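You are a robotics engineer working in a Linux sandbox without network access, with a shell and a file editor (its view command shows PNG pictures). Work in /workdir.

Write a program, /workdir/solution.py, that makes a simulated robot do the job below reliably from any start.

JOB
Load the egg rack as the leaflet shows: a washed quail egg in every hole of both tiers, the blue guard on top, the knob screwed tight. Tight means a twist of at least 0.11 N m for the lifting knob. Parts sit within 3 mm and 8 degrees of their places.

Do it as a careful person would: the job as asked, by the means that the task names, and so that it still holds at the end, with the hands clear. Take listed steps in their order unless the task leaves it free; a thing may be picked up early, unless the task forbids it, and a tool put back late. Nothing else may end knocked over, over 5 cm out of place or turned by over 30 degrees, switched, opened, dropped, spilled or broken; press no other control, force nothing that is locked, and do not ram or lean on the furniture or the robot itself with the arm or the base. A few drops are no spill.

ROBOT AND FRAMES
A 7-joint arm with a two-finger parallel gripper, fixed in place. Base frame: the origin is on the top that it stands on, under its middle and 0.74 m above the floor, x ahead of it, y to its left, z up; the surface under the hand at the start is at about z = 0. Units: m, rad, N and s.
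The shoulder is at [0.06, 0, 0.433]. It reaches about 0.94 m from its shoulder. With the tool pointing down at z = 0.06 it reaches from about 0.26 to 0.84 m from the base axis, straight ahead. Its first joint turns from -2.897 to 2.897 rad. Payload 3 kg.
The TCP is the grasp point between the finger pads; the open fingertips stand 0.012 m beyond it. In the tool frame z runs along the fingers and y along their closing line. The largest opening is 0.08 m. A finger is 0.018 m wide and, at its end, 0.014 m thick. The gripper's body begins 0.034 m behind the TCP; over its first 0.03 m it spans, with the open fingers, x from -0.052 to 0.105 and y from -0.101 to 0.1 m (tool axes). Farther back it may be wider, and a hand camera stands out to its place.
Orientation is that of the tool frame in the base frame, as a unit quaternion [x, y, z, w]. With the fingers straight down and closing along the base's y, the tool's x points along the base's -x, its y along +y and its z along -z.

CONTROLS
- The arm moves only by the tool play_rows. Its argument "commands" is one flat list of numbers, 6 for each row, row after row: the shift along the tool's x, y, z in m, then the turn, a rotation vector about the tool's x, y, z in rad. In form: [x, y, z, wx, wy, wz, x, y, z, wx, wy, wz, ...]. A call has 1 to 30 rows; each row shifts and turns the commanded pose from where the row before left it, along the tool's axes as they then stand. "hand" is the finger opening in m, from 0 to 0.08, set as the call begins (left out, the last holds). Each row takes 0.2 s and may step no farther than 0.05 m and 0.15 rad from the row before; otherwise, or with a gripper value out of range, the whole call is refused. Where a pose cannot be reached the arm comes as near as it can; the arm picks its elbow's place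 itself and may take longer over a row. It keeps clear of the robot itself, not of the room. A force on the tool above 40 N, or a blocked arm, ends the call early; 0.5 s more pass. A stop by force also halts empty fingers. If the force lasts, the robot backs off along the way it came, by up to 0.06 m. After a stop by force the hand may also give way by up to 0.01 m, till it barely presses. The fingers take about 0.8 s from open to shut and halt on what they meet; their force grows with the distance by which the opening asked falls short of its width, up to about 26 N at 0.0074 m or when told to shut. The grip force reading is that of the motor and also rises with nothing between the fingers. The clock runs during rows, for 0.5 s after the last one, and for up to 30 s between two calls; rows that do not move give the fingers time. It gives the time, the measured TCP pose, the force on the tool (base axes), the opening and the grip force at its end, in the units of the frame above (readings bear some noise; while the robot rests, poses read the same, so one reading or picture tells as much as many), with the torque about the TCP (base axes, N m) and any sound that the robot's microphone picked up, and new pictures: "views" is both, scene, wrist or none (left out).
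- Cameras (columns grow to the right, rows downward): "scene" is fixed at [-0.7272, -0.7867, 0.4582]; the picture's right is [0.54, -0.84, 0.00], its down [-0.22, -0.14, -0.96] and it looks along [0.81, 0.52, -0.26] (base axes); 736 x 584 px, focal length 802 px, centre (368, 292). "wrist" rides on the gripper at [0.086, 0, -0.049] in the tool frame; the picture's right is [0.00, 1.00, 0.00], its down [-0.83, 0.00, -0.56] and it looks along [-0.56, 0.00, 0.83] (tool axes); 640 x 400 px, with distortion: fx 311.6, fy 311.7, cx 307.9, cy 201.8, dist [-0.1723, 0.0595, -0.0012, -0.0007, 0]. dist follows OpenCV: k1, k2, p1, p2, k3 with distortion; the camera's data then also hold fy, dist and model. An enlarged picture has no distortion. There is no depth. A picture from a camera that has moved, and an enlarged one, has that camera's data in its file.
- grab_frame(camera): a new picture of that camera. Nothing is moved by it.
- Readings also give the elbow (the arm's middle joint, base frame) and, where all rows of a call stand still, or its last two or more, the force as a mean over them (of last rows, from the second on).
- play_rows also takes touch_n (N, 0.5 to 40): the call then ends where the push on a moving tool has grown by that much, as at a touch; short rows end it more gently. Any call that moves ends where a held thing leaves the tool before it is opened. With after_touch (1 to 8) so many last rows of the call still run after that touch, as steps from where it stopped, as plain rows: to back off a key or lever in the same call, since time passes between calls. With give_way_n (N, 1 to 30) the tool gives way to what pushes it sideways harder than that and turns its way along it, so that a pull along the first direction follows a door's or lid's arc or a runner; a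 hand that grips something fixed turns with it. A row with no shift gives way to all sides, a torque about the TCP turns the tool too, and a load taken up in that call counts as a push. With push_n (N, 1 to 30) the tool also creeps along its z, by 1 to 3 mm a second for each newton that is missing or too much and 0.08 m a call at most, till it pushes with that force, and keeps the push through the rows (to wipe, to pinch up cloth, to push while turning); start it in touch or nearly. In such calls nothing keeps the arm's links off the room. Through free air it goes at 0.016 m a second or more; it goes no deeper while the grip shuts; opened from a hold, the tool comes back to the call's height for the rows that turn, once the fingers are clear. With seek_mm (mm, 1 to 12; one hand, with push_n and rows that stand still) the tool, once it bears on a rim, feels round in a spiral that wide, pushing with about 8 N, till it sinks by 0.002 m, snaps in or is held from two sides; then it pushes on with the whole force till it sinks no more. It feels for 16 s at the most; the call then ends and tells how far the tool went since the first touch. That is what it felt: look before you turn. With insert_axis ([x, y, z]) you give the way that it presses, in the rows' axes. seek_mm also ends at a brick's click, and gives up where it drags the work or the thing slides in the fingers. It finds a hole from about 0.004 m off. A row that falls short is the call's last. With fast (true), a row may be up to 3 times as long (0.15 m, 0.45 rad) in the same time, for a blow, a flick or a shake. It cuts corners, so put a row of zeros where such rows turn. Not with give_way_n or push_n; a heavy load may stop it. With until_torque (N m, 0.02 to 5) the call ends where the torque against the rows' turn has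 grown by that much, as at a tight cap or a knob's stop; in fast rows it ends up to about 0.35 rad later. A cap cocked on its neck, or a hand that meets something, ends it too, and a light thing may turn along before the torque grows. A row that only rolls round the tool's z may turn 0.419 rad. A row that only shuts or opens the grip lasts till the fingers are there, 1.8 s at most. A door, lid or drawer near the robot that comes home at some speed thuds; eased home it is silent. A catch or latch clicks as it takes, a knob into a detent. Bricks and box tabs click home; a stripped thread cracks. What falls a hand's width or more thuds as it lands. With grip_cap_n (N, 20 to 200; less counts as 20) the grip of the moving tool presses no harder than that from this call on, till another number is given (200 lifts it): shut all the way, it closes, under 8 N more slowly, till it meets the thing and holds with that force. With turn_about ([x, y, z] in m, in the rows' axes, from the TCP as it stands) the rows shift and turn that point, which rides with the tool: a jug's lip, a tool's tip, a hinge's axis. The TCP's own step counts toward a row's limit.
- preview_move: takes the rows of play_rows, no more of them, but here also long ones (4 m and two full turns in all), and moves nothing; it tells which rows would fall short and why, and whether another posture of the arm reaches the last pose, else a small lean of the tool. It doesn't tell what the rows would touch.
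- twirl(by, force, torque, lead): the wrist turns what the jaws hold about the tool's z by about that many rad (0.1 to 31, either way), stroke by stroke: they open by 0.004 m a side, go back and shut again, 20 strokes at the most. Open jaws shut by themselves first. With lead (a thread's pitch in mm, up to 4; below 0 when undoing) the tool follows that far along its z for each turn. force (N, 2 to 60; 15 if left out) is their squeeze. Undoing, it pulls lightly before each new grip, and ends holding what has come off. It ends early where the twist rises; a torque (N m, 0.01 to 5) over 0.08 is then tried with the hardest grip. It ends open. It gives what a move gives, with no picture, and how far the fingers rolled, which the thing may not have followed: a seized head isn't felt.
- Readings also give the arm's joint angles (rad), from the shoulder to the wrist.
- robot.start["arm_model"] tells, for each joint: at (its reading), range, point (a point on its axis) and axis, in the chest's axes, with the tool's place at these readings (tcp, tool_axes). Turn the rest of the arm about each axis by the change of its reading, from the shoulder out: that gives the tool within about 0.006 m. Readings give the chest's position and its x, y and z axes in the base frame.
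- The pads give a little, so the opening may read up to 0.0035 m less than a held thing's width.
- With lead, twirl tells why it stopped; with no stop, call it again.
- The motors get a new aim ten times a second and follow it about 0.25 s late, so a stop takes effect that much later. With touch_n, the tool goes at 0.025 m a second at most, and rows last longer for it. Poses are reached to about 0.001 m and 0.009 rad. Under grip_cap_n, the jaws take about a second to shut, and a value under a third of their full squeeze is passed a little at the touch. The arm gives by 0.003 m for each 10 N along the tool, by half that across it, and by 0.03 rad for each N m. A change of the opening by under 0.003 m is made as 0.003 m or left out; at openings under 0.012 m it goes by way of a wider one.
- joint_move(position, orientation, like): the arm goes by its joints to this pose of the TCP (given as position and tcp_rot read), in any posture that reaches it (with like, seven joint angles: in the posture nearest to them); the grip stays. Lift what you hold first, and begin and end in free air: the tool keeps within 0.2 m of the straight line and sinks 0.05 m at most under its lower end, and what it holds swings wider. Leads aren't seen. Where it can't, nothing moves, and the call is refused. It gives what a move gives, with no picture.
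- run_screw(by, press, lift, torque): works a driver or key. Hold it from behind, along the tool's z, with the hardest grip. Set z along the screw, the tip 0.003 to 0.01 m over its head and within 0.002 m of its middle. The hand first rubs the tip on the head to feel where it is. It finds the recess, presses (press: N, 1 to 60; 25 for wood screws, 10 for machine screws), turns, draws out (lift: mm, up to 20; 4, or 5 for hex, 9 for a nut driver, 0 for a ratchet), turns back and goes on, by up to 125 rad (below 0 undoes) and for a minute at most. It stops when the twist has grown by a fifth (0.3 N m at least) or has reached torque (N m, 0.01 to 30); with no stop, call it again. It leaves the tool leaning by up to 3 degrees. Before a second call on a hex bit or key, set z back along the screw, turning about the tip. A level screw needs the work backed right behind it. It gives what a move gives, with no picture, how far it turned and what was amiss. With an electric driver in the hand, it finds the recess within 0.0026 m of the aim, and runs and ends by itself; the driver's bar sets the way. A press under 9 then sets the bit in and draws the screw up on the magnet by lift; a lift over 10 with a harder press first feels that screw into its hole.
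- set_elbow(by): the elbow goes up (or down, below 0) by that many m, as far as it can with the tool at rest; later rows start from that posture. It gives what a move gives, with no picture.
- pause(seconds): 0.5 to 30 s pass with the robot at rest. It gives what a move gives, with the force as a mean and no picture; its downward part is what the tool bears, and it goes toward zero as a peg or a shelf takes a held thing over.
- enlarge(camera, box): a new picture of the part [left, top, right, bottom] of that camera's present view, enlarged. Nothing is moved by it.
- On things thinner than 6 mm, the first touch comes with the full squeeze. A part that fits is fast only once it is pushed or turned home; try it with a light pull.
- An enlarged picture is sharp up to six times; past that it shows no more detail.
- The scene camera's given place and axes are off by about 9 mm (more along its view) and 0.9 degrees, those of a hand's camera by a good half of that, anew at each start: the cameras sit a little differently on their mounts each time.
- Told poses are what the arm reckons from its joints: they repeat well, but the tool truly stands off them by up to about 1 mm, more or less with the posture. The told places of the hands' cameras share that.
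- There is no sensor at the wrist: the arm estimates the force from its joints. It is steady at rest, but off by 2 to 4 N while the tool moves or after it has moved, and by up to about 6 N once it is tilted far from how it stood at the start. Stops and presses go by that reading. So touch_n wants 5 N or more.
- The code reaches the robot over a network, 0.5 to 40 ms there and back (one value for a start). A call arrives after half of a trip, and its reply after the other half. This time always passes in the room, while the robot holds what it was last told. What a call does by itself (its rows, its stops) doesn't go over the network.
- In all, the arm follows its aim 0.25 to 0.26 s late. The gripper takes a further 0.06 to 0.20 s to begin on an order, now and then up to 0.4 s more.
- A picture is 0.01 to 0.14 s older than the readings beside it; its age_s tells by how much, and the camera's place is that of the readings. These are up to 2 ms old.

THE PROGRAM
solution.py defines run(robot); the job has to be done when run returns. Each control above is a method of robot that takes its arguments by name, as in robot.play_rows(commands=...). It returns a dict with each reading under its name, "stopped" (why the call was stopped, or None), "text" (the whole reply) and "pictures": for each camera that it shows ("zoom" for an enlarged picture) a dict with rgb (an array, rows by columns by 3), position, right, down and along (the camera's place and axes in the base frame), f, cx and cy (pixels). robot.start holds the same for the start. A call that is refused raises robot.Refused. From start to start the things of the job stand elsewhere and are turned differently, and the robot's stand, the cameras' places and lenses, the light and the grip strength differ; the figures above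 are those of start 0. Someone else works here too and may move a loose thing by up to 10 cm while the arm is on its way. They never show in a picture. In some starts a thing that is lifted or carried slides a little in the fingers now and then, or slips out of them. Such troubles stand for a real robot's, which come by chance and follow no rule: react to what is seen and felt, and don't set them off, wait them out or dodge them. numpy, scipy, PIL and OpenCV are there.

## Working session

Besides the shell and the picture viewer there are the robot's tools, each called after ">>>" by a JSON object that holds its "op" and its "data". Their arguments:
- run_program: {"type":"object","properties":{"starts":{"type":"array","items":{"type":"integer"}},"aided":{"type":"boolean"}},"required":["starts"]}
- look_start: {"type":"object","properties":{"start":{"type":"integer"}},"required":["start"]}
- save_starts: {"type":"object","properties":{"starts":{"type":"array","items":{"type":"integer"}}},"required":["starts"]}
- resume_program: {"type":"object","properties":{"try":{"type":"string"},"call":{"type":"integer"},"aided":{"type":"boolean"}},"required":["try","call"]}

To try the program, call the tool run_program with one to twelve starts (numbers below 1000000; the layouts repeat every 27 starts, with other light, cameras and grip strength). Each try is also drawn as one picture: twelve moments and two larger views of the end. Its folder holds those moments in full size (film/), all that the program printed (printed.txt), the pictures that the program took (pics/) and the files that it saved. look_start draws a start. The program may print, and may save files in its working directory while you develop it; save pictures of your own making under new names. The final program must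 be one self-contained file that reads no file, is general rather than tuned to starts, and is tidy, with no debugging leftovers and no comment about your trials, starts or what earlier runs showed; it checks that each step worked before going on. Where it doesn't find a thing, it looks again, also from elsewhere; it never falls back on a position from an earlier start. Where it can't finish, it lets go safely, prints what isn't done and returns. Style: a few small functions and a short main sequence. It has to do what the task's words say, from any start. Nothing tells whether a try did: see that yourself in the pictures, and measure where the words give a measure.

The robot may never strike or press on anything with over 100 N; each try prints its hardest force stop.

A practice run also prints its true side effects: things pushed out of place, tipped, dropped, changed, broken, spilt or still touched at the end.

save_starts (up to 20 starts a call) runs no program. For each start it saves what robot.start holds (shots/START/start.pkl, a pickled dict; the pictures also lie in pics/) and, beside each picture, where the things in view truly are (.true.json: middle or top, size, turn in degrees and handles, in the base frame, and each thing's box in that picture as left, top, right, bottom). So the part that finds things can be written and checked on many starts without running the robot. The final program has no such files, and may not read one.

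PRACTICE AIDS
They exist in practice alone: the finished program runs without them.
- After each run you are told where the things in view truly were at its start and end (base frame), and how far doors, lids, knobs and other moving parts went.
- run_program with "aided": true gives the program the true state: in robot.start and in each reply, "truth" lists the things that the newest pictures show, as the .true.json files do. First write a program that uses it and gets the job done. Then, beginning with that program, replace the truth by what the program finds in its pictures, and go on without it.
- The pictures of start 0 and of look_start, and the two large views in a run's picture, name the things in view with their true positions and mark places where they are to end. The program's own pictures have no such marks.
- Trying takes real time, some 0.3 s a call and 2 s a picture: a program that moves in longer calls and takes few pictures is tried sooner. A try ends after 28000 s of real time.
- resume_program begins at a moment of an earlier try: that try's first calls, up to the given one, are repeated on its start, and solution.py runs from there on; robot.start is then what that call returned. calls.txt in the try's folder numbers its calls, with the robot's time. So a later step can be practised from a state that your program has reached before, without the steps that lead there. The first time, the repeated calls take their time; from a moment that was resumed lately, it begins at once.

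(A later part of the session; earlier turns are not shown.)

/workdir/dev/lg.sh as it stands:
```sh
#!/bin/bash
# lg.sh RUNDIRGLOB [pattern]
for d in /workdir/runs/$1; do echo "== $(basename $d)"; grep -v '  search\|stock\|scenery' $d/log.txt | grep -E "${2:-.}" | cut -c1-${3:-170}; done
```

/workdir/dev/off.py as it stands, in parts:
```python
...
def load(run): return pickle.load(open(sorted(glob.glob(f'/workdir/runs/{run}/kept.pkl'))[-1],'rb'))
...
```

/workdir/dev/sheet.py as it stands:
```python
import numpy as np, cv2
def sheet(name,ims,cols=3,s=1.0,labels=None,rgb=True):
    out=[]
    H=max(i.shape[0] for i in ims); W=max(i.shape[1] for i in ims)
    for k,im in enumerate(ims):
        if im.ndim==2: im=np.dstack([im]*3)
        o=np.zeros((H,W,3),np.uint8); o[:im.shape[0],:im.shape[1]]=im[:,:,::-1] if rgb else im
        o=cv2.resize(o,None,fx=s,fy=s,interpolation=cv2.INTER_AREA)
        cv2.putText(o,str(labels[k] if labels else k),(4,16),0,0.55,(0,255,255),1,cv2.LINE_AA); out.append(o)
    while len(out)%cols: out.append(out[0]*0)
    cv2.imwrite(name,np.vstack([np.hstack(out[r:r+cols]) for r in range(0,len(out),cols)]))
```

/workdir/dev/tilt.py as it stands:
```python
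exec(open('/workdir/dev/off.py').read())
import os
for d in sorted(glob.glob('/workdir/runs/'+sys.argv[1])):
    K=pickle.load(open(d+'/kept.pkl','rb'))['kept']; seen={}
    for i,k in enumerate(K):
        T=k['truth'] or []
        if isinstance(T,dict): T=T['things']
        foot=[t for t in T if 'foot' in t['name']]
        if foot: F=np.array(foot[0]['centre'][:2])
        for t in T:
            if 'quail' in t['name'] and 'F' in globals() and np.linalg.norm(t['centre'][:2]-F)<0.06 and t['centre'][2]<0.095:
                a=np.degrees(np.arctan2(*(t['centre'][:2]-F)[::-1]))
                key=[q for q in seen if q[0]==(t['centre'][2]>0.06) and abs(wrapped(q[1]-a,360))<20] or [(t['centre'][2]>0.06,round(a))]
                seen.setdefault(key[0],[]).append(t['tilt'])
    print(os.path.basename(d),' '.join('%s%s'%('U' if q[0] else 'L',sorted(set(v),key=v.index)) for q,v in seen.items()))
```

```bash
cd /workdir && cat src/f_job.py src/z_debug.py build.sh
```

```text
# ---------------------------------------------------------------- handling

def grasp_at(shape, pose, yaw, lean):
    """The tool's pose for gripping an upright part."""
    turn = attitude(yaw, lean)
    pads = pose[:3, 3] + UP * (shape.tips + 0.009 * (np.cos(lean) + abs(np.sin(lean))))
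    return shifted(turn, pads - apply(turn, PAD))


def backed(tool, distance):
    return tool @ frame((0, 0, -distance))


def picking_way(shape, pose, grasp):
    """In along the fingers, up, and out from under the arm's plate."""
    away = np.r_[pose[:2, 3] - np.clip(pose[:2, 3], *STAND), 0]
    gap = np.linalg.norm(away) + 1e-9
    out = away / gap * max(0, np.linalg.norm(shape.bulk[:, :2], axis=1).max() + 0.03 - gap)
    return [backed(grasp, 0.08), backed(grasp, 0.02), grasp,
            shifted(grasp, 0.04 * UP), shifted(grasp, 0.04 * UP + out), shifted(grasp, 0.08 * UP + out)]


def placing_way(shape, place, grip):
    """Down from over the post, and back along the fingers."""
    seat = place @ inv(grip)
    above = shifted(seat, ((0.135 if shape is EGG else STUD_TOP + 0.025) - place[2, 3]) * UP)
    if shape is not EGG and tilt_of(seat) < 20 * DEG:       # the palm stops short of the stud
        seat[2, 3] = max(seat[2, 3], STUD_TOP - 0.029)
    return [above, (above + seat) / 2, seat, backed(seat, 0.015), backed(seat, 0.045)] + [above] * (shape is EGG)


def places_for(bench, shape, slot):
    """The poses in which a part may go into a slot of the rack."""
    turns = bench.post_yaw + np.arange(6) * SIXTH if shape.period else YAWS
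    return [frame(apply(bench.rack.pose, slot), turn * UP) for turn in turns]


def rate_placing(bench, shape, slot, grip):
    ways = [placing_way(shape, place, grip) for place in places_for(bench, shape, slot)]
    return bench.planner(shape.width + 0.005).rate(ways)


def choose_grasp(bench, shape, slot, leans):
    """The part, and the way to take it, that is clearest both where it lies and at the rack."""
    best = (np.inf,)
    for lean in np.array(leans) * DEG:
        turns = np.arange(12) * 30 * DEG if shape.period else YAWS[::2]
        placing = [rate_placing(bench, shape, slot, inv(grasp_at(shape, np.eye(4), turn, lean)))[0].min() + extra
                   for turn, extra in zip(turns[:2 if shape.period else 1], (0, 0.3))]
        placing = np.resize(placing, len(turns)) + 2 * abs(lean - leans[0] * DEG)
        for part in (thing for thing in bench.loose if thing.shape is shape and placing.min() < best[0]):
            yaws = turns + yaw_of(part.pose)
            ways = [picking_way(shape, part.pose, grasp_at(shape, part.pose, yaw, lean)) for yaw in yaws]
            costs, postures = bench.planner(shape.width + 0.012, without=part).rate(ways)
            costs += placing
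            k = costs.argmin()
            if costs[k] < best[0]:
                best = (costs[k], part, turns[k], lean, postures[k], placing[k])
    log('grasp', shape.name, *([best[0], best[5], best[1].pose, 'yaw', best[2] / DEG, 'lean', best[3] / DEG, best[4]] if len(best) > 1 else ['none'])) #DBG
    if len(best) == 1:
        raise Trouble("there is no clear way to take the " + shape.name)
    return best[1:5]


def pick(bench, shape, slot, leans):
    arm = bench.arm
    part, turn, lean, posture = choose_grasp(bench, shape, slot, leans)
    bench.travel(posture)
    if bench.sight(part) > 0.02:
        raise Trouble("the " + shape.name + " is not where it was")
    way = picking_way(shape, part.pose, grasp_at(shape, part.pose, yaw_of(part.pose) + turn, lean))
    if not arm.reaches(way):
        raise Trouble("the " + shape.name + " is out of reach")
    bench.check(arm.move(backed(way[2], 0.055), backed(way[2], 0.03), step=0.015, hand=shape.width + 0.012))
    if arm.move(way[2], step=0.005, touch_n=10):
        arm.move(way[1], way[0], step=0.015)
        raise Trouble("something is in the way of the fingers")
    log('  at grasp', (arm.pose[:3, 3] - way[2][:3, 3]) * 1000, arm.force) #DBG
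    grip = inv(arm.pose) @ part.pose
    grip[1, 3] -= apply(grip, shape.height / 2 * UP)[1]
    arm.grip(0.0, grip_cap_n=20 if shape is EGG else 200)
    log('  gripped', arm.opening * 1000, arm.force) #DBG
    if abs(arm.opening - shape.width + 0.001) > 0.003:
        arm.grip(max(shape.width, arm.opening) + 0.012)
        arm.move(way[1], way[0], step=0.015)
        raise Trouble("the fingers missed the " + shape.name)
    bench.loose.remove(part)
    bench.held = Thing(shape, grip)
    bench.check(arm.move(*way[3:], step=0.015))
    bench.measure_held() #DBG


def bring(bench, slot):
    """Carry the held part over its slot, and measure it and the rack there. Gives its place."""
    arm, shape = bench.arm, bench.held.shape
    costs, postures = rate_placing(bench, shape, slot, bench.held.pose)
    k = costs.argmin()
    log('place', costs[k], postures[k]) #DBG
    if not np.isfinite(costs[k]):
        raise Trouble("there is no clear way to put the " + shape.name + " on")
    if shape is TIER:
        above = arm.forward(postures[k][None])[0][0]
        bench.face(apply(bench.rack.pose, 0.12 * UP), (0.17, 0.2, 0.24), [shifted(above, -above[:3, 3])])
    else:
        bench.travel(postures[k])
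    if bench.sight(bench.rack) > 0.004:
        bench.measure_rack()
        raise Trouble("the rack is not where it was")
    if shape is TIER:
        bench.travel(postures[k])
    bench.measure_held()
    return places_for(bench, shape, slot)[k]


def let_go(bench, place):
    arm, shape = bench.arm, bench.held.shape
    way = placing_way(shape, place, bench.held.pose)
    arm.grip(shape.width + (0.005 if shape is EGG else 0.012))
    bench.held = None
    bench.wanted.remove(shape)
    if shape.period:
        bench.rack.pose = upright(bench.rack.pose[:2, 3], 0.0, bench.post_yaw)
    bench.mounted.append(Thing(shape, inv(bench.rack.pose) @ place))
    bench.rack.shape = rack_shape(bench.mounted)
    bench.check(arm.move(backed(arm.pose, 0.015), step=0.005) or arm.move(*way[4:]))
    v = bench.picture(Thing(shape, place), 0.01); r = fit(shape, place, [v]); log('placed', shape.name, (r[0] - place)[:3, 3] * 1000, r[1]); mark([v], Thing(shape, r[0])) #DBG


def lower(bench, place):
    """Set the held part down in its place, by touch."""
    arm, shape = bench.arm, bench.held.shape
    above, _, seat, *_ = placing_way(shape, place, bench.held.pose)
    bench.check(arm.move(above, step=0.01))
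    free = 0.012 if shape is EGG else STUD_TOP + 0.01 - place[2, 3]
    bench.check(arm.move(shifted(place @ inv(bench.held.pose), free * UP), step=0.015))
    stopped = arm.move(shifted(seat, -0.0005 * UP), step=0.004, touch_n=8)
    log('  lowered', (arm.pose[:3, 3] - seat[:3, 3]) * 1000, arm.force, bool(stopped)) #DBG
    if arm.pose[2, 3] > seat[2, 3] + 0.003:
        bench.picture() #DBG
        arm.move(shifted(arm.pose, (above[2, 3] - arm.pose[2, 3]) * UP), step=0.008)
        raise Trouble("the " + shape.name + " does not go down")


def screw(bench, place):
    arm = bench.arm
    above, _, seat, *_ = placing_way(KNOB, place, bench.held.pose)
    bench.check(arm.move(above, step=0.01))
    stopped = arm.move(shifted(seat, 0.005 * UP), step=0.002, touch_n=5)
    log('  knob down', (arm.pose[:3, 3] - seat[:3, 3]) * 1000, arm.force, stopped) #DBG
    for _ in range(4):
        reply = arm.note(bench.robot.twirl(by=31, torque=0.16, lead=1.0))
        log('  twirl', (arm.pose[:3, 3] - seat[:3, 3]) * 1000, reply['text']) #DBG
        if reply['stopped']:
            break


def set_down(bench, xy, z):
    """Stand the held part on a free spot."""
    arm, part = bench.arm, bench.held
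    places = [upright(xy, z, yaw) for yaw in YAWS[::2]]
    ways = [picking_way(part.shape, place, place @ inv(part.pose))[::-1] for place in places]
    costs, postures = bench.planner(part.shape.width + 0.012).rate(ways)
    if not np.isfinite(costs.min()):
        raise Trouble("there is no clear way to set the " + part.shape.name + " down")
    way = ways[costs.argmin()]
    bench.travel(postures[costs.argmin()])
    bench.check(arm.move(*way[1:3], step=0.015))
    arm.move(shifted(way[3], -0.002 * UP), step=0.004, touch_n=6)
    arm.grip(part.shape.width + 0.012)
    bench.held = None
    bench.loose.append(Thing(part.shape, places[costs.argmin()]))
    bench.check(arm.move(*way[4:], step=0.015))


def make_room(bench):
    """Stand the rack a little farther out, if it is too near for the arm to get round it."""
    bench.measure_rack()
    arm, rack = bench.arm, bench.rack
    here, home = rack.pose[:2, 3], bench.rack_home
    if np.linalg.norm(here - SHOULDER) > 0.305:
        return
    needed = min(0.08, bench.room_at(here) - 0.002)
    spots = [xy for xy in home + polar(np.array([[0.02], [0.04]]), YAWS).reshape(-1, 3)[:, :2]
             if all(bench.room_at(point) > needed for point in np.linspace(here, xy, 5))]
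    spot = max([here] + spots, key=lambda xy: min(np.linalg.norm(xy - SHOULDER), 0.33) - 0.2 * np.linalg.norm(xy - home))
    shift, ways = np.r_[spot - here, 0], []
    leans = np.repeat([0, 20, 40], 6) * DEG
    for lean, yaw in zip(leans, yaw_of(rack.pose) + np.arange(18) * SIXTH):
        grasp = grasp_at(rack.shape, rack.pose, yaw, lean)
        ways.append([backed(grasp, 0.06), grasp, shifted(grasp, 0.005 * UP), shifted(grasp, 0.005 * UP + shift),
                     shifted(grasp, shift), backed(shifted(grasp, shift), 0.06)])
    costs, postures = bench.planner(0.035, without=rack).rate(ways)
    k = np.argmin(costs + leans)
    log('room', here * 1000, spot * 1000, costs[k], leans[k] / DEG, postures[k]) #DBG
    if not np.isfinite(costs[k]):
        raise Trouble("there is no clear way to take the rack")
    bench.travel(postures[k])
    if bench.sight(rack) > 0.003:
        raise Trouble("the rack is not where it was")
    bench.check(arm.move(ways[k][1], step=0.005, touch_n=10, hand=0.035))
    arm.grip(0.0, grip_cap_n=200)
    log('  gripped', arm.opening * 1000, arm.force) #DBG
    bench.check(arm.move(*ways[k][2:4], step=0.005))
    log('  carried', arm.opening * 1000, arm.force) #DBG
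    arm.move(ways[k][4], step=0.002)
    arm.grip(0.035)
    rack.pose = shifted(rack.pose, shift)
    bench.check(arm.move(ways[k][5], step=0.015))
    bench.measure_rack()


def put_on(bench, shape, slot, leans):
    if not bench.held:
        pick(bench, shape, slot, leans)
    if shape is KNOB and tilt_of(bench.held.pose) > 0.1:
        set_down(bench, apply(bench.scenery[0].pose, (0.0, 0.07, 0))[:2], TRAY_TOP)
        pick(bench, shape, slot, leans)
    place = bring(bench, slot)
    (screw if shape is KNOB else lower)(bench, place)
    let_go(bench, place)


def recover(bench):
    """Get clear of the work, and look again."""
    arm = bench.arm
    bench.picture() #DBG
    if bench.held and arm.opening < bench.held.shape.width - 0.008:
        bench.held = None
    if not bench.held:
        arm.grip(max(0.035, arm.opening))
        bench.take_stock()


def persist(bench, step, *arguments):
    for attempt in range(5):
        bench.whim = 0.3 * attempt
        try:
            if attempt:
                recover(bench)
            return step(bench, *arguments)
        except Trouble as trouble:
            log('TROUBLE', str(trouble)) #DBG
            last = trouble
    raise last


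def fill_tier(bench, level, leans):
    outward = np.arctan2(*(bench.rack.pose[:2, 3] - SHOULDER)[::-1])
    nearest = round((outward - yaw_of(bench.rack.pose)) / SIXTH) + 3
    for hole in nearest + np.array([0, 1, -1, 2, -2, 3]):
        persist(bench, put_on, EGG, polar(HOLE_CIRCLE, hole * SIXTH, level + EGG_IN_TIER), leans)


def run(robot):
    bench = Bench(robot)
    bench.arm.move(shifted(bench.arm.pose, (0.42 - bench.arm.pose[2, 3]) * UP))
    bench.get_bearings()
    bench.take_stock()
    persist(bench, make_room)
    persist(bench, put_on, TIER, LOWER_SEAT * UP, (45, 0))
    fill_tier(bench, LOWER_SEAT, (10, 20, 30, 45))
    persist(bench, put_on, SPACER, SPACER_SEAT * UP, (45, 0))
    persist(bench, put_on, TIER, UPPER_SEAT * UP, (45, 0))
    fill_tier(bench, UPPER_SEAT, (0, 10, 20, 30, 45))
    persist(bench, put_on, GUARD, GUARD_SEAT * UP, (0,))
    persist(bench, put_on, KNOB, KNOB_SEAT * UP, (0, 40))
    bench.overview(bench.rack.pose[:3, 3])




import pickle, time, traceback
KEPT, STATE, T0 = [], {}, time.time()
def fmt(x):
    if isinstance(x, np.ndarray) and x.shape == (4, 4):
        return '(%.1f %.1f %.1f y%.1f t%.1f)' % (*x[:3, 3] * 1000, yaw_of(x) / DEG, tilt_of(x) / DEG)
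    if isinstance(x, np.ndarray): return '[' + ' '.join('%.2f' % v for v in x.ravel()) + ']'
    return '%.2f' % x if isinstance(x, float) else str(x)
LINES = []
def log(*a):
    LINES.append('%3d ' % STATE.get('calls', 0) + ' '.join(map(fmt, a)))
def keep(view, picture, bench):
    view.index = len(KEPT)
    KEPT.append(dict(picture=dict(picture, rgb=cv2.imencode('.png', picture['rgb'])[1]), tool=view.tool, opening=bench.arm.opening, mount=bench.mount,
                     free=cv2.imencode('.png', view.free)[1], marks=[], call=STATE.get('calls', 0), mounted=[(t.shape.name, t.pose) for t in bench.mounted],
                     held=bench.held and (bench.held.shape.name, bench.held.pose.copy()), truth=STATE.get('truth')))
    STATE['bench'] = bench
def mark(views, thing):
    for v in views: KEPT[v.index]['marks'].append((thing.shape.name, thing.pose.copy()))
    LINES[-1] += ' pic ' + ','.join(str(v.index) for v in views)
class Spy:
    def __init__(s, robot): s.r, s.start, s.Refused = robot, robot.start, robot.Refused
    def __getattr__(s, name):
        def call(**k):
            STATE['calls'] = STATE.get('calls', 0) + 1
            try: reply = getattr(s.r, name)(**k)
            except s.r.Refused as e:
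                log('REFUSED', name, str(e)); raise
            if reply.get('truth'): STATE['truth'] = reply['truth']
            extra = [l for l in reply['text'].split('\n') if l.split(':')[0] not in ('time', 'position', 'tcp_rot', 'wrist_force', 'ft_torque', 'grip_width', 'gripper_force', 'joint angles', 'elbow', 'chest position', 'chest axes', "joints allow a turn about the tool's z of", 'taken', 'every row is in reach', 'mean force') and name not in ('enlarge', 'pause') and not l.startswith('truth')]
            if reply['stopped'] or extra: log('NOTE', name, str(extra or reply['stopped']).replace('the force on the tool changed by as much as was asked', 'touch').split('; the commanded')[0], np.array(reply.get('position', [0])) * 1000)
            if name == 'joint_move' and abs(np.array(reply['joint angles']) - k['like']).max() > 0.25: log('POSTURE', np.array(k['like']), np.array(reply['joint angles']))
            STATE['time'] = reply.get('time', STATE.get('time'))
            return reply
        return call
real_run = run
def run(robot):
    try: real_run(Spy(robot))
    except Exception:
        log(traceback.format_exc()); print(traceback.format_exc()[-120:])
    b = STATE.get('bench')
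    open('log.txt', 'w').write('\n'.join(LINES) + '\n')
    pickle.dump(dict(kept=KEPT, start={k: v for k, v in robot.start.items()}), open('kept.pkl', 'wb'))
    print('mounted', b and len(b.mounted), 'real %.0f s, cpu %.0f s' % (time.time() - T0, time.process_time()))
#!/bin/bash
# build.sh [final]
cd /workdir
if [ "$1" = final ]; then cat src/[a-f]_*.py | grep -v '#DBG$' > solution.py; else cat src/[a-f]_*.py src/z_debug.py > solution.py; fi
python3 -c "import ast;ast.parse(open('solution.py').read())"; wc -l solution.py
```

```bash
cd /workdir && dev/lg.sh '014*' 'twirl|knob|TROUBLE' 700 | cut -c1-900; python3 dev/tilt.py '014*'
```

```text
== 014_start0
307 TROUBLE the spacer does not go down
322 TROUBLE the spacer does not go down
337 TROUBLE the spacer does not go down
352 TROUBLE the spacer does not go down
367 TROUBLE the spacer does not go down
== 014_start1
529 grasp knob 0.98 0.71 (333.9 -223.3 10.0 y0.0 t0.0) yaw 300.00 lean 0.00 [-0.68 0.32 -0.00 2.81 -0.00 0.01 0.36]
534 sight knob (328.5 -226.5 10.0 y0.0 t0.0) match 0.86 moved 6.21 pic 98
541 held knob shift [0.00 0.00 -0.05] turn [0.00 0.00 0.00] match 0.66 width 33.00 pic 99
547 held knob shift [0.00 0.00 -0.02] turn [0.00 0.00 -0.00] match 0.60 width 33.00 pic 101
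549   knob down [-0.35 -0.12 5.63] [0.70 1.20 -2.50] stopped in row 16: the force on the tool changed by as much as was asked; the commanded pose now lies on the row's line, as far along as the tool got
550 NOTE twirl ['fingers rolled: 19.722', 'strokes: 7'] [349.60 129.90 152.10]
550   twirl [-0.55 -0.22 4.03] time: 710.9
551 NOTE twirl ['fingers rolled: 15.533', 'strokes: 6'] [349.80 129.10 150.50]
551   twirl [-0.35 -1.02 2.43] time: 774.1
552 NOTE twirl ['fingers rolled: 1.937', 'strokes: 3', 'stopped: the twist at the wrist rose to the torque asked for'] [350.40 129.40 149.80]
552   twirl [0.25 -0.72 1.73] time: 798.7
557 placed knob [0.46 -1.90 0.00] 0.65 pic 102
== 014_start6
503 grasp knob 0.67 0.51 (430.7 -286.6 10.0 y0.0 t0.0) yaw 0.00 lean 0.00 [-0.66 0.46 -0.00 2.45 -0.00 0.22 -0.66]
508 sight knob (432.6 -286.0 10.0 y0.0 t0.0) match 0.87 moved 2.00 pic 98
515 held knob shift [0.00 0.00 0.49] turn [-0.00 -0.00 0.00] match 0.82 width 33.00 pic 99
521 held knob shift [0.00 0.00 0.04] turn [-0.00 0.00 -0.00] match 0.80 width 33.00 pic 101
523   knob down [0.24 0.33 10.52] [0.20 0.80 -1.70] stopped in row 16: the force on the tool changed by as much as was asked; the commanded pose now lies on the row's line, as far along as the tool got
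524 NOTE twirl ['fingers rolled: 17.977', 'strokes: 7'] [382.00 89.00 153.50]
524   twirl [-0.56 0.13 6.12] time: 664.6
525 NOTE twirl ['fingers rolled: 15.708', 'strokes: 6'] [381.60 87.90 151.00]
525   twirl [-0.96 -0.97 3.62] time: 728.4
526 NOTE twirl ['fingers rolled: 5.445', 'strokes: 4', 'stopped: the twist at the wrist rose to the torque asked for'] [381.60 88.20 149.90]
526   twirl [-0.96 -0.67 2.52] time: 765.3
531 placed knob [-0.93 -0.80 0.00] 0.73 pic 102
== 014_start7
194 TROUBLE can't make out the egg in the hand
507 grasp knob 0.67 0.51 (362.4 -265.7 10.0 y0.0 t0.0) yaw 300.00 lean 0.00 [-0.72 0.38 0.00 2.66 0.00 0.10 0.32]
511 sight knob (359.9 -266.3 10.0 y0.0 t0.0) match 0.84 moved 2.59 pic 99
518 held knob shift [0.00 0.00 -0.17] turn [-0.00 0.00 -0.00] match 0.72 width 32.80 pic 100
525 held knob shift [0.00 0.00 0.04] turn [0.00 -0.00 0.00] match 0.78 width 32.80 pic 102
527   knob down [-0.34 0.53 5.77] [2.50 3.40 -4.20] stopped in row 17: the force on the tool changed by as much as was asked; the commanded pose now lies on the row's line, as far along as the tool got
528 NOTE twirl ['fingers rolled: 15.708', 'strokes: 6'] [345.50 120.10 155.90]
528   twirl [-0.84 -0.27 7.67] time: 686.9
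529 NOTE twirl ['fingers rolled: 15.708', 'strokes: 6'] [345.60 120.30 153.20]
529   twirl [-0.74 -0.07 4.97] time: 751.6
530 NOTE twirl ['fingers rolled: 5.445', 'strokes: 4', 'stopped: the twist at the wrist rose to the torque asked for'] [345.80 120.00 152.50]
530   twirl [-0.54 -0.37 4.27] time: 789.5
535 placed knob [-0.61 0.45 0.00] 0.81 pic 103
014_start0 L[1, 2] L[5, 6, 7] L[1, 2, 3] L[2] L[1, 2, 3] L[1]
014_start1 L[1, 2] L[2, 4] L[1, 0] L[3] L[0, 1] L[1, 2, 4] U[5, 4] U[1] U[3, 2] U[0, 1] U[1, 2] U[5, 7]
014_start6 L[8, 7] L[1, 2, 3] L[1, 2] L[5, 6] L[1, 3] L[1, 3] U[1] U[1, 0] U[15, 16] U[1] U[0] U[1, 2]
014_start7 L[0] L[1] L[1, 2] L[1, 0] L[3, 4] L[0] U[2] U[0, 1] U[2] U[3] U[1, 2] U[2, 3]
```

```bash
cd /workdir && grep -n '' runs/014_start0/log.txt | sed -n '/ 280 grasp/,/ 322 TROUBLE/p' | cut -c1-260; ls runs/014_start0; cat dev/pics.py dev/hand.py dev/off.py
```

```text
calls.txt
film
film.png
kept.pkl
log.txt
pics
printed.txt
solution.py
exec(open('/workdir/dev/off.py').read())
# pics.py run i,j,k [cols] [scale]
K=load(sys.argv[1])['kept']; idx=[int(i) for i in sys.argv[2].split(',')]
sheet('/workdir/v/a.png',[overlay(view_of(K[i]),[(shape_of(K[i],n),p) for n,p in K[i]['marks']]) for i in idx],int(sys.argv[3]) if len(sys.argv)>3 else 3,float(sys.argv[4]) if len(sys.argv)>4 else 1,idx)
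exec(open('/workdir/dev/off.py').read())
# hand.py run i,j,k [cols] [half size mm]: in-hand pictures, laid on one plane through the pads
K=load(sys.argv[1])['kept']; ims=[]; idx=[int(i) for i in sys.argv[2].split(',')]
H=float(sys.argv[4])/1e3 if len(sys.argv)>4 else 0.024
for i in idx:
    k=K[i]; v=view_of(k); T=k['tool']
    t=np.linspace(-H,H,300); a,b=np.meshgrid(t,t); up=np.array([0.517,0,0.856])
    P=np.array([0,0,0.005])+a[...,None]*[0,1,0]-b[...,None]*up
    im=v.sample(v.rgb,v.pixels(apply(T,P))).clip(0,255).astype(np.uint8); im=(255*(im/255)**0.7).astype(np.uint8)
    im[150,::3]=(0,255,255); im[::3,150]=(0,255,255)
    for n,p in k['marks']:
        if k['held'] and n==k['held'][0]:
            Q=apply(inv(T)@p,v.strokes(SH[n],p)[0]); c=apply(inv(T),v.camera[:3,3]); nrm=np.cross(up,[0,1,0]); o=np.array([0,0,0.005])
            Q=c+(Q-c)*(((o-c)@nrm)/((Q-c)@nrm))[:,None]-o
            for x,y in zip(Q[:,1],-Q@up): cv2.circle(im,(int((x+H)/2/H*299*16),int((y+H)/2/H*299*16)),14,(255,0,0),-1,cv2.LINE_AA,4)
    ims.append(im)
sheet('/workdir/v/a.png',ims,int(sys.argv[3]),1,idx)
import sys,pickle,time,json,glob; sys.path.insert(0,'/workdir/dev')
from sheet import sheet
for f in sorted(glob.glob('/workdir/src/[a-z]_*.py')): exec(compile(open(f).read(),f,'exec'))
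np.set_printoptions(precision=2,suppress=True,linewidth=160)
def log(*a): print(' '.join(map(fmt,a)))
def mark(*a): pass
SH={s.name:s for s in (TIER,GUARD,SPACER,KNOB,EGG,TRAY,BOARD,LEAFLET)}
def tool(p,q): return frame(p,Rotation.from_quat(q).as_rotvec())
def overlay(view,things,s=1,mask=False):
    im=cv2.resize(np.clip(view.rgb,0,255).astype(np.uint8),None,fx=s,fy=s,interpolation=cv2.INTER_CUBIC)
    if mask: im[cv2.resize(view.free,None,fx=s,fy=s)==0,1]=160
    for sh,pose in things:
        for u in view.strokes(sh,pose)[1]: cv2.circle(im,tuple((((u+.5)*s-.5)*16).astype(int)),14,(0,255,0) if sh.name in('spacer',) else (255,0,0),-1,cv2.LINE_AA,4)
    return im
def load(run): return pickle.load(open(sorted(glob.glob(f'/workdir/runs/{run}/kept.pkl'))[-1],'rb'))
def view_of(k,err=None):
    v=View(dict(k['picture'],rgb=cv2.imdecode(k['picture']['rgb'],-1)),k['tool'],k['opening'],k['mount'] if err is None else err)
    v.free=cv2.imdecode(k['free'],-1); return v
def shape_of(k,name): return rack_shape([Thing(SH[n],p) for n,p in k['mounted']]) if name=='rack' else SH[name]
class Fake:
    def __init__(s,start): s.start=start
```

```bash
cd /workdir && awk '$1>=280 && $1<=323' runs/014_start0/log.txt | cut -c1-230; python3 dev/pics.py 014_start0 58,59,60,61,62,63 3 0.8; tail -c 2500 runs/014_start0/printed.txt
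```

```text
280 placed egg [-0.61 -0.09 0.00] 0.89 pic 57
280 grasp spacer 1.38 0.69 (190.2 -359.0 10.0 y0.0 t0.0) yaw 140.00 lean 45.00 [-1.60 0.46 0.07 2.74 2.37 0.80 -0.09]
282 POSTURE [-0.93 0.02 0.07 2.81 1.16 0.58 0.30] [-0.60 0.02 -0.26 2.81 1.17 0.59 0.29]
286   search spacer 0.40 (189.0 -361.2 10.0 y0.0 t0.0)
286 sight spacer (188.0 -359.2 10.0 y0.0 t0.0) match 0.91 moved 2.17 pic 58
289   at grasp [-0.98 0.44 -0.35] [2.60 1.10 1.10]
290   gripped 22.20 [3.00 0.80 0.00]
293 held spacer shift [0.00 0.00 2.51] turn [0.00 0.00 -0.00] match 0.55 width 22.20 pic 59
293 place 0.63 [-0.67 0.23 0.09 2.62 0.77 0.96 0.33]
299   search rack 0.48 (374.0 -98.8 0.0 y-6.1 t0.0)
299 sight rack (374.0 -99.0 0.0 y-5.8 t0.0) match 0.83 moved 0.16 pic 60
301 held spacer shift [0.00 0.00 0.52] turn [-0.00 0.00 -0.00] match 0.57 width 22.20 pic 61
304 NOTE play_rows ["stopped in row 22: touch [373.60 -101.00 74.50]
304   lowered [-0.47 1.13 3.03] [-0.90 -0.60 2.20] True
307 TROUBLE the spacer does not go down
309 place 0.58 [-0.04 0.29 -0.06 2.49 -0.47 1.08 -0.24]
314   search rack 0.46 (373.0 -99.0 0.0 y-5.8 t0.0)
314 sight rack (373.1 -99.4 0.0 y-6.3 t0.0) match 0.81 moved 1.06 pic 64
316 held spacer shift [0.00 0.00 0.02] turn [-0.00 0.00 -0.00] match 0.64 width 22.20 pic 65
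319 NOTE play_rows ["stopped in row 22: touch [375.90 -98.10 74.50]
319   lowered [0.11 -0.28 3.04] [-0.80 0.90 1.70] True
322 TROUBLE the spacer does not go down
, in lower
    raise Trouble("the " + shape.name + " does not go down")
<run_path>.Trouble: the spacer does not go down

mounted 7 real 266 s, cpu 37 s
```

View /workdir/v/a.png

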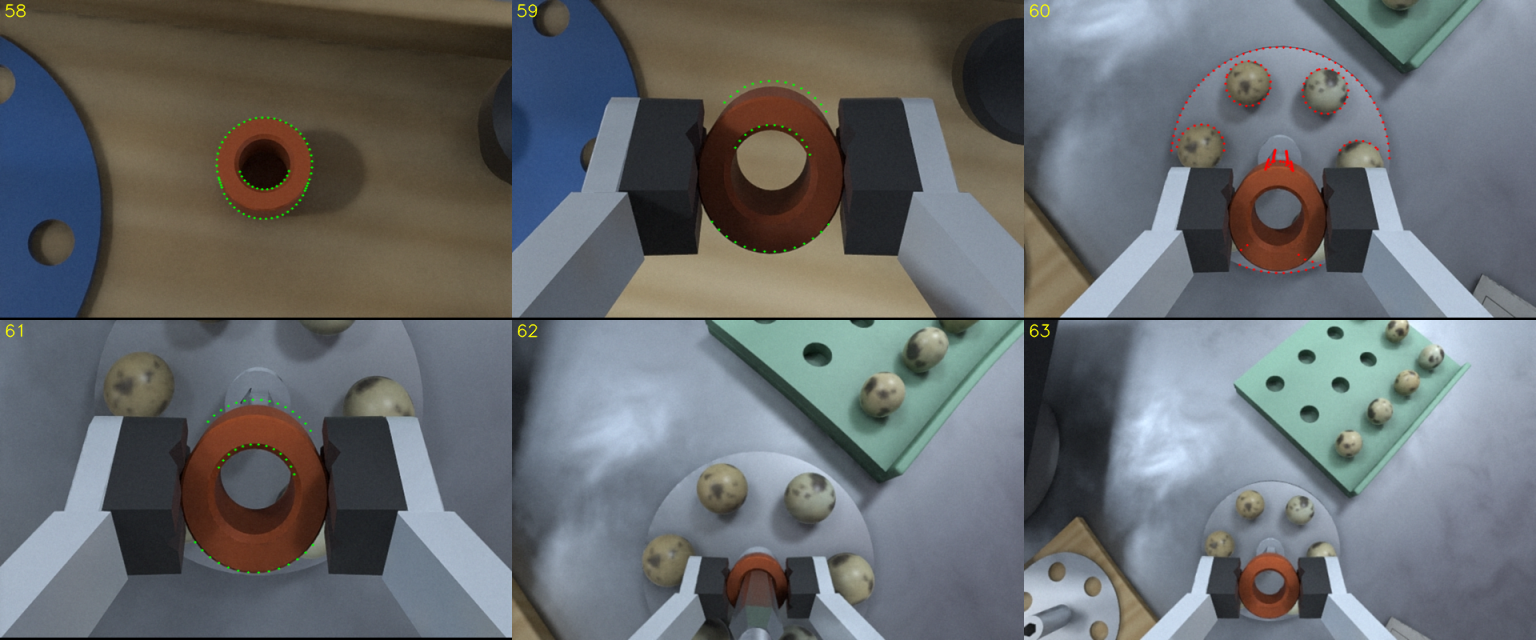

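```bash
cd /workdir && cat dev/tilt.py; python3 - <<'E'
import pickle
K=pickle.load(open('/workdir/runs/014_start6/kept.pkl','rb'))['kept']
for t in K[-1]['truth']: print(t)
E
python3 dev/sum.py '014_start6' | grep -v '^$' | cut -c1-200
```

```text
exec(open('/workdir/dev/off.py').read())
import os
for d in sorted(glob.glob('/workdir/runs/'+sys.argv[1])):
    K=pickle.load(open(d+'/kept.pkl','rb'))['kept']; seen={}
    for i,k in enumerate(K):
        T=k['truth'] or []
        if isinstance(T,dict): T=T['things']
        foot=[t for t in T if 'foot' in t['name']]
        if foot: F=np.array(foot[0]['centre'][:2])
        for t in T:
            if 'quail' in t['name'] and 'F' in globals() and np.linalg.norm(t['centre'][:2]-F)<0.06 and t['centre'][2]<0.095:
                a=np.degrees(np.arctan2(*(t['centre'][:2]-F)[::-1]))
                key=[q for q in seen if q[0]==(t['centre'][2]>0.06) and abs(wrapped(q[1]-a,360))<20] or [(t['centre'][2]>0.06,round(a))]
                seen.setdefault(key[0],[]).append(t['tilt'])
    print(os.path.basename(d),' '.join('%s%s'%('U' if q[0] else 'L',sorted(set(v),key=v.index)) for q,v in seen.items()))
{'name': 'egg rack foot', 'centre': [0.382, 0.088, 0.067], 'size': [0.14, 0.14, 0.134], 'yaw': 90.0, 'tilt': 0, 'foot_top_z': [0.0, 0.134]}
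{'name': 'egg tier', 'centre': [0.382, 0.088, 0.089], 'size': [0.131, 0.133, 0.033], 'yaw': -92.0, 'tilt': 0, 'foot_top_z': [0.073, 0.106]}
{'name': 'washed quail egg', 'centre': [0.342, 0.111, 0.036], 'size': [0.027, 0.027, 0.034], 'yaw': -57.0, 'tilt': 2, 'foot_top_z': [0.018, 0.053]}
{'name': 'washed quail egg', 'centre': [0.422, 0.065, 0.036], 'size': [0.027, 0.027, 0.034], 'yaw': -80.0, 'tilt': 6, 'foot_top_z': [0.018, 0.054]}
{'name': 'washed quail egg', 'centre': [0.422, 0.111, 0.036], 'size': [0.027, 0.027, 0.034], 'yaw': 11.0, 'tilt': 3, 'foot_top_z': [0.018, 0.053]}
{'name': 'washed quail egg', 'centre': [0.381, 0.042, 0.085], 'size': [0.027, 0.027, 0.034], 'yaw': 42.0, 'tilt': 1, 'foot_top_z': [0.067, 0.102]}
{'name': 'washed quail egg', 'centre': [0.382, 0.042, 0.036], 'size': [0.027, 0.027, 0.034], 'yaw': -169.0, 'tilt': 3, 'foot_top_z': [0.018, 0.053]}
{'name': 'washed quail egg', 'centre': [0.343, 0.065, 0.036], 'size': [0.027, 0.027, 0.034], 'yaw': -147.0, 'tilt': 7, 'foot_top_z': [0.017, 0.055]}
{'name': 'egg tier', 'centre': [0.382, 0.088, 0.041], 'size': [0.131, 0.133, 0.033], 'yaw': 30.0, 'tilt': 0, 'foot_top_z': [0.024, 0.057]}
{'name': 'washed quail egg', 'centre': [0.382, 0.134, 0.036], 'size': [0.027, 0.027, 0.034], 'yaw': 89.0, 'tilt': 3, 'foot_top_z': [0.018, 0.054]}
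{'name': 'washed quail egg', 'centre': [0.342, 0.067, 0.084], 'size': [0.027, 0.027, 0.034], 'yaw': 78.0, 'tilt': 1, 'foot_top_z': [0.067, 0.102]}
{'name': 'washed quail egg', 'centre': [0.384, 0.134, 0.084], 'size': [0.027, 0.027, 0.034], 'yaw': -55.0, 'tilt': 0, 'foot_top_z': [0.067, 0.101]}
{'name': 'washed quail egg', 'centre': [0.423, 0.11, 0.084], 'size': [0.027, 0.027, 0.034], 'yaw': 29.0, 'tilt': 2, 'foot_top_z': [0.067, 0.102]}
{'name': 'washed quail egg', 'centre': [0.344, 0.112, 0.085], 'size': [0.027, 0.027, 0.034], 'yaw': -167.0, 'tilt': 16, 'foot_top_z': [0.064, 0.106]}
{'name': 'washed quail egg', 'centre': [0.421, 0.064, 0.084], 'size': [0.027, 0.027, 0.034], 'yaw': 174.0, 'tilt': 1, 'foot_top_z': [0.067, 0.102]}
{'name': 'orange spacer', 'centre': [0.383, 0.088, 0.065], 'size': [0.023, 0.022, 0.016], 'yaw': -11.0, 'tilt': 0, 'foot_top_z': [0.057, 0.073]}
== 014_start6
     45 calib rms 0.20 6 [3.32 3.31 1.77] [-0.39 0.27 -0.19]
     67 post (381.5 88.7 0.0 y30.3 t0.0) 0.61 pic 15,16,17
 67 tier c0.78/0.72 l45 |ti m0.99 d0.8 w20.3 |h[-0.0,-0.1,-0.1] t0.1 m0.97 p19 q5 -0.86 |ra m0.76 d0.6 |h[-0.1,-0.1,-5.4] t0.1 m0.98 p21 |z0.0
     94 placed tier [0.39 0.63 0.00] 0.92 pic 22
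 94 egg c1.56/1.37 l20 |eg m0.80 d1.7 w25.5 |h[0.0,0.0,0.1] m0.75 p24 q5 1.52 |ra m0.88 d0.6 |h[0.0,0.0,-0.0] m0.71 p26 |z0.0
    122 placed egg [1.65 -0.42 0.00] 0.77 pic 27
122 egg c1.06/0.94 l10 |eg m0.77 d1.2 w25.5 |h[0.0,0.0,-0.4] m0.70 p29 q5 0.40 |ra m0.84 d0.6 |h[0.0,0.0,-0.0] m0.68 p31 |z-0.8
    150 placed egg [0.02 0.56 0.00] 0.94 pic 32
150 egg c1.18/1.11 l20 |eg m0.84 d1.2 w25.5 |h[0.0,0.0,-0.2] m0.76 p34 q5 -0.96 |ra m0.87 d0.3 |h[0.0,0.0,0.0] m0.85 p36 |z0.4
    177 placed egg [0.35 0.12 0.00] 0.98 pic 37
177 egg c0.94/0.76 l10 |eg m0.83 d1.8 w25.5 |h[0.0,0.0,0.4] m0.61 p39 q5 -0.01 |ra m0.85 d0.2 |h[0.0,0.0,-0.0] m0.61 p41 |z0.0
    204 placed egg [-0.30 0.47 0.00] 0.92 pic 42
204 egg c1.00/0.84 l20 |eg m1.00 d1.0 w25.3 |h[0.0,0.0,-0.2] m0.62 p44 q5 -0.16 |ra m0.81 d0.1 |h[0.0,0.0,0.1] m0.53 p46 |z0.1
    231 placed egg [-0.39 -0.18 0.00] 0.92 pic 47
231 egg c1.62/1.18 l10
    233 POSTURE [1.08 -0.03 0.01 2.84 -0.11 0.49 -0.21] [0.72 -0.03 0.37 2.85 -0.09 0.49 -0.23]
 |eg m0.86 d1.6 w25.5 |h[0.0,0.0,-0.2] m0.80 p49 q5 0.11 |ra m0.76 d0.1 |h[0.0,0.0,-0.1] m0.80 p51 |z-0.1
    258 placed egg [0.28 -0.12 0.00] 0.83 pic 52
258 spacer c1.16/0.71 l45 |sp m0.96 d1.7 w21.5 |h[0.0,0.0,0.7] m0.98 p54 q5 0.68 |ra m0.74 d0.3 |h[0.0,0.0,0.0] m0.98 p56 |z0.7T
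    285 placed spacer [0.67 0.08 0.00] 0.89 pic 57
285 tier c0.48/0.41 l45 |ti m1.00 d1.7 w20.3 |h[-0.0,-0.0,0.1] t0.6 m0.98 p59 q5 0.42 |ra m0.76 d0.2 |h[0.0,-0.0,-0.1] t0.1 m0.96 p61 |z0.0
    312 placed tier [0.60 -0.22 0.00] 0.90 pic 62
312 egg c1.90/1.65 l20 |eg m0.80 d1.0 w25.0 |h[0.0,0.0,-1.5] m0.76 p64 q5 1.52 |ra m0.91 d0.6 |h[0.0,0.0,0.1] m0.90 p66 |z-1.1
    339 placed egg [0.08 0.86 0.00] 0.83 pic 67
339 egg c1.87/1.62 l30
    341 POSTURE [1.27 -0.03 -0.10 2.29 1.07 0.85 0.22] [1.02 -0.03 0.15 2.29 1.07 0.86 0.22]
 |eg m0.84 d1.6 w25.5 |h[0.0,0.0,-0.1] m0.68 p69 q5 0.96 |ra m0.83 d0.2 |h[0.0,0.0,0.0] m0.70 p71 |z-0.2
    368 placed egg [-0.03 0.34 0.00] 0.84 pic 72
368 egg c2.08/1.51 l20 |eg m0.73 d0.9 w25.3 |h[0.0,0.0,-0.4] m0.73 p74 q5 -0.95 |ra m0.93 d0.4 |h[0.0,0.0,2.8] m0.68 p76 |z2.2T
    395 placed egg [1.63 -0.55 0.00] 0.67 pic 77
395 egg c1.52/1.12 l0 |eg m0.95 d0.8 w25.5 |h[0.0,0.0,-0.3] m0.71 p79 q5 -0.01
    409 POSTURE [0.18 0.03 0.00 2.83 -0.01 0.29 0.54] [0.44 0.03 -0.25 2.83 0.02 0.28 0.52]
 |ra m0.78 d0.2 |h[0.0,0.0,-0.0] m0.68 p81 |z-0.1
    422 placed egg [-0.54 -0.01 0.00] 0.84 pic 82
422 egg c2.15/1.14 l10 |eg m0.97 d0.8 w25.3 |h[0.0,0.0,-0.2] m0.73 p84 q5 -0.14 |ra m0.76 d0.2 |h[0.0,0.0,0.1] m0.71 p86 |z-0.4
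    449 placed egg [-0.89 -0.48 0.00] 0.83 pic 87
449 egg c1.40/1.23 l0 |eg m0.97 d2.6 w25.3 |h[0.0,0.0,-0.2] m0.80 p89 q5 -0.03 |ra m0.79 d0.1 |h[0.0,0.0,-0.0] m0.76 p91 |z-0.4
    476 placed egg [0.15 0.14 0.00] 0.98 pic 92
476 guard c1.03/0.81 l0
    478 POSTURE [-0.27 -0.03 -0.00 2.91 -0.00 0.26 0.25] [0.01 -0.04 -0.29 2.92 -0.02 0.26 0.26]
 |gu m1.00 d1.9 w20.0 |h[0.0,-0.1,0.0] t0.1 m0.95 p94 q5 -0.01 |ra m0.69 d0.7 |h[0.0,-0.0,0.0] t0.0 m0.92 p96 |z-0.1T
    503 placed guard [-0.20 0.42 0.00] 0.93 pic 97
503 knob c0.67/0.51 l0 |kn m0.87 d2.0 w33.0 |h[0.0,0.0,0.5] m0.82 p99 q5 -0.02 |ra m0.92 d0.4 |h[0.0,0.0,0.0] m0.80 p101
    523   knob down [0.24 0.33 10.52] [0.20 0.80 -1.70] stopped in row 16: the force on the tool changed by as much as was asked; the commanded pose now lies on the row's line, as far along as the too
    524 NOTE twirl ['fingers rolled: 17.977', 'strokes: 7'] [382.00 89.00 153.50]
    524   twirl [-0.56 0.13 6.12] time: 664.6
    position: [0.382, 0.089, 0.1535]
    tcp_rot: [0.908, 0.42, -0.003, 0.002]
    wrist_force: [2.1, 0.8, 0.1]
    mean force: [1.82, 0.81, 0.35]
    ft_torque: [-0.06, 0.18, 0.06]
    grip_width: 0.051
    gripper_force: 0.0
    joint angles: [0.986, 0.185, -0.546, 2.864, 0.639, 0.157, 2.093]
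    elbow: [0.1658, 0.083, 0.7311]
    chest position: [-0.0, 0.0, 0.4331]
    chest axes: [[1.0, 0.0, 0.0], [0.0, 1.0, 0.0], [0.0, 0.0, 1.0]]
    fingers rolled: 17.977
    strokes: 7
    525 NOTE twirl ['fingers rolled: 15.708', 'strokes: 6'] [381.60 87.90 151.00]
    525   twirl [-0.96 -0.97 3.62] time: 728.4
    position: [0.3816, 0.0879, 0.151]
    tcp_rot: [0.912, 0.411, -0.004, -0.007]
    wrist_force: [1.4, -0.9, -0.7]
    mean force: [1.36, -0.81, -1.42]
    ft_torque: [0.22, 0.14, -0.12]
    grip_width: 0.0512
    gripper_force: 0.1
    joint angles: [0.864, 0.183, -0.438, 2.861, 0.639, 0.154, 2.093]
    elbow: [0.1722, 0.0772, 0.73]
    chest position: [-0.0, 0.0, 0.4331]
    chest axes: [[1.0, 0.0, 0.0], [0.0, 1.0, 0.0], [0.0, 0.0, 1.0]]
    fingers rolled: 15.708
    strokes: 6
    526 NOTE twirl ['fingers rolled: 5.445', 'strokes: 4', 'stopped: the twist at the wrist rose to the torque asked for'] [381.60 88.20 149.90]
    526   twirl [-0.96 -0.67 2.52] time: 765.3
    position: [0.3816, 0.0882, 0.1499]
    tcp_rot: [0.435, 0.901, 0.004, -0.009]
    wrist_force: [0.6, 0.0, 0.1]
    mean force: [0.51, 0.1, 0.17]
    ft_torque: [0.13, 0.12, -0.19]
    grip_width: 0.051
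    gripper_force: 0.1
    joint angles: [0.473, 0.159, -0.124, 2.885, 0.353, 0.11, 0.899]
    elbow: [0.1808, 0.0511, 0.7319]
    chest position: [-0.0, 0.0, 0.4331]
    chest axes: [[1.0, 0.0, 0.0], [0.0, 1.0, 0.0], [0.0, 0.0, 1.0]]
    fingers rolled: 5.445
    strokes: 4
    stopped: the twist at the wrist rose to the torque asked for
    531 placed knob [-0.93 -0.80 0.00] 0.73 pic 102
```

```bash
cd /workdir && python3 dev/hand.py 014_start6 24,26,74,76,39,41,64,66 4; cp v/a.png v/b.png; python3 dev/pics.py 014_start6 23,27,73,77,38,42 3 0.7; python3 - <<'E'
import pickle,numpy as np
K=pickle.load(open('/workdir/runs/014_start6/kept.pkl','rb'))['kept']
for i in (23,24,25,26,27,38,39,40,41,42,73,74,75,76,77):
    k=K[i]; p=k['tool'][:3,3]
    E=[t for t in k['truth'] if 'quail' in t['name']]
    E.sort(key=lambda t:np.linalg.norm(np.array(t['centre'])-p))
    t=E[0]; print(i,(p*1000).round(1),t['centre'],t['yaw'],t['tilt'], 'believed', k['held'] and ((k['tool']@k['held'][1]@[0,0,0.017,1])[:3]*1000).round(1))
E
```

```text
23 [286.  345.7 113.1] [0.266, 0.326, 0.03] 0.0 0 believed None
24 [266.  325.5 118.2] [0.266, 0.326, 0.11] 0.0 1 believed [265.6 325.3 109.9]
25 [341.6  64.6 160.4] [0.342, 0.065, 0.152] -140.0 0 believed [341.7  65.  152.2]
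26 [341.6  64.6 160.4] [0.342, 0.065, 0.152] -140.0 0 believed [341.7  65.  152.2]
27 [342.2  65.1 159.9] [0.344, 0.065, 0.036] -142.0 8 believed None
38 [212.4 341.7 116.1] [0.214, 0.326, 0.03] -1.0 0 believed None
39 [212.6 326.2 117.4] [0.213, 0.326, 0.11] -2.0 4 believed [212.9 324.7 110. ]
40 [423.9  67.8 159.2] [0.424, 0.067, 0.152] -81.0 4 believed [422.5  67.3 152.2]
41 [423.8  67.8 159.2] [0.424, 0.067, 0.152] -81.0 4 believed [422.4  67.3 152.2]
42 [423.8  67.8 159. ] [0.423, 0.067, 0.036] -81.0 5 believed None
73 [346.5 273.4 113.1] [0.318, 0.274, 0.03] 89.0 0 believed None
74 [318.5 273.2 118. ] [0.319, 0.274, 0.109] 89.0 0 believed [318.2 273.2 109.3]
75 [342.4 112.3 161.2] [0.343, 0.114, 0.153] -172.0 4 believed [342.5 112.  152.1]
76 [342.4 112.4 161.1] [0.342, 0.114, 0.153] -172.0 4 believed [342.5 112.1 152. ]
77 [342.3 112.1 158.2] [0.344, 0.112, 0.085] -169.0 15 believed None
```

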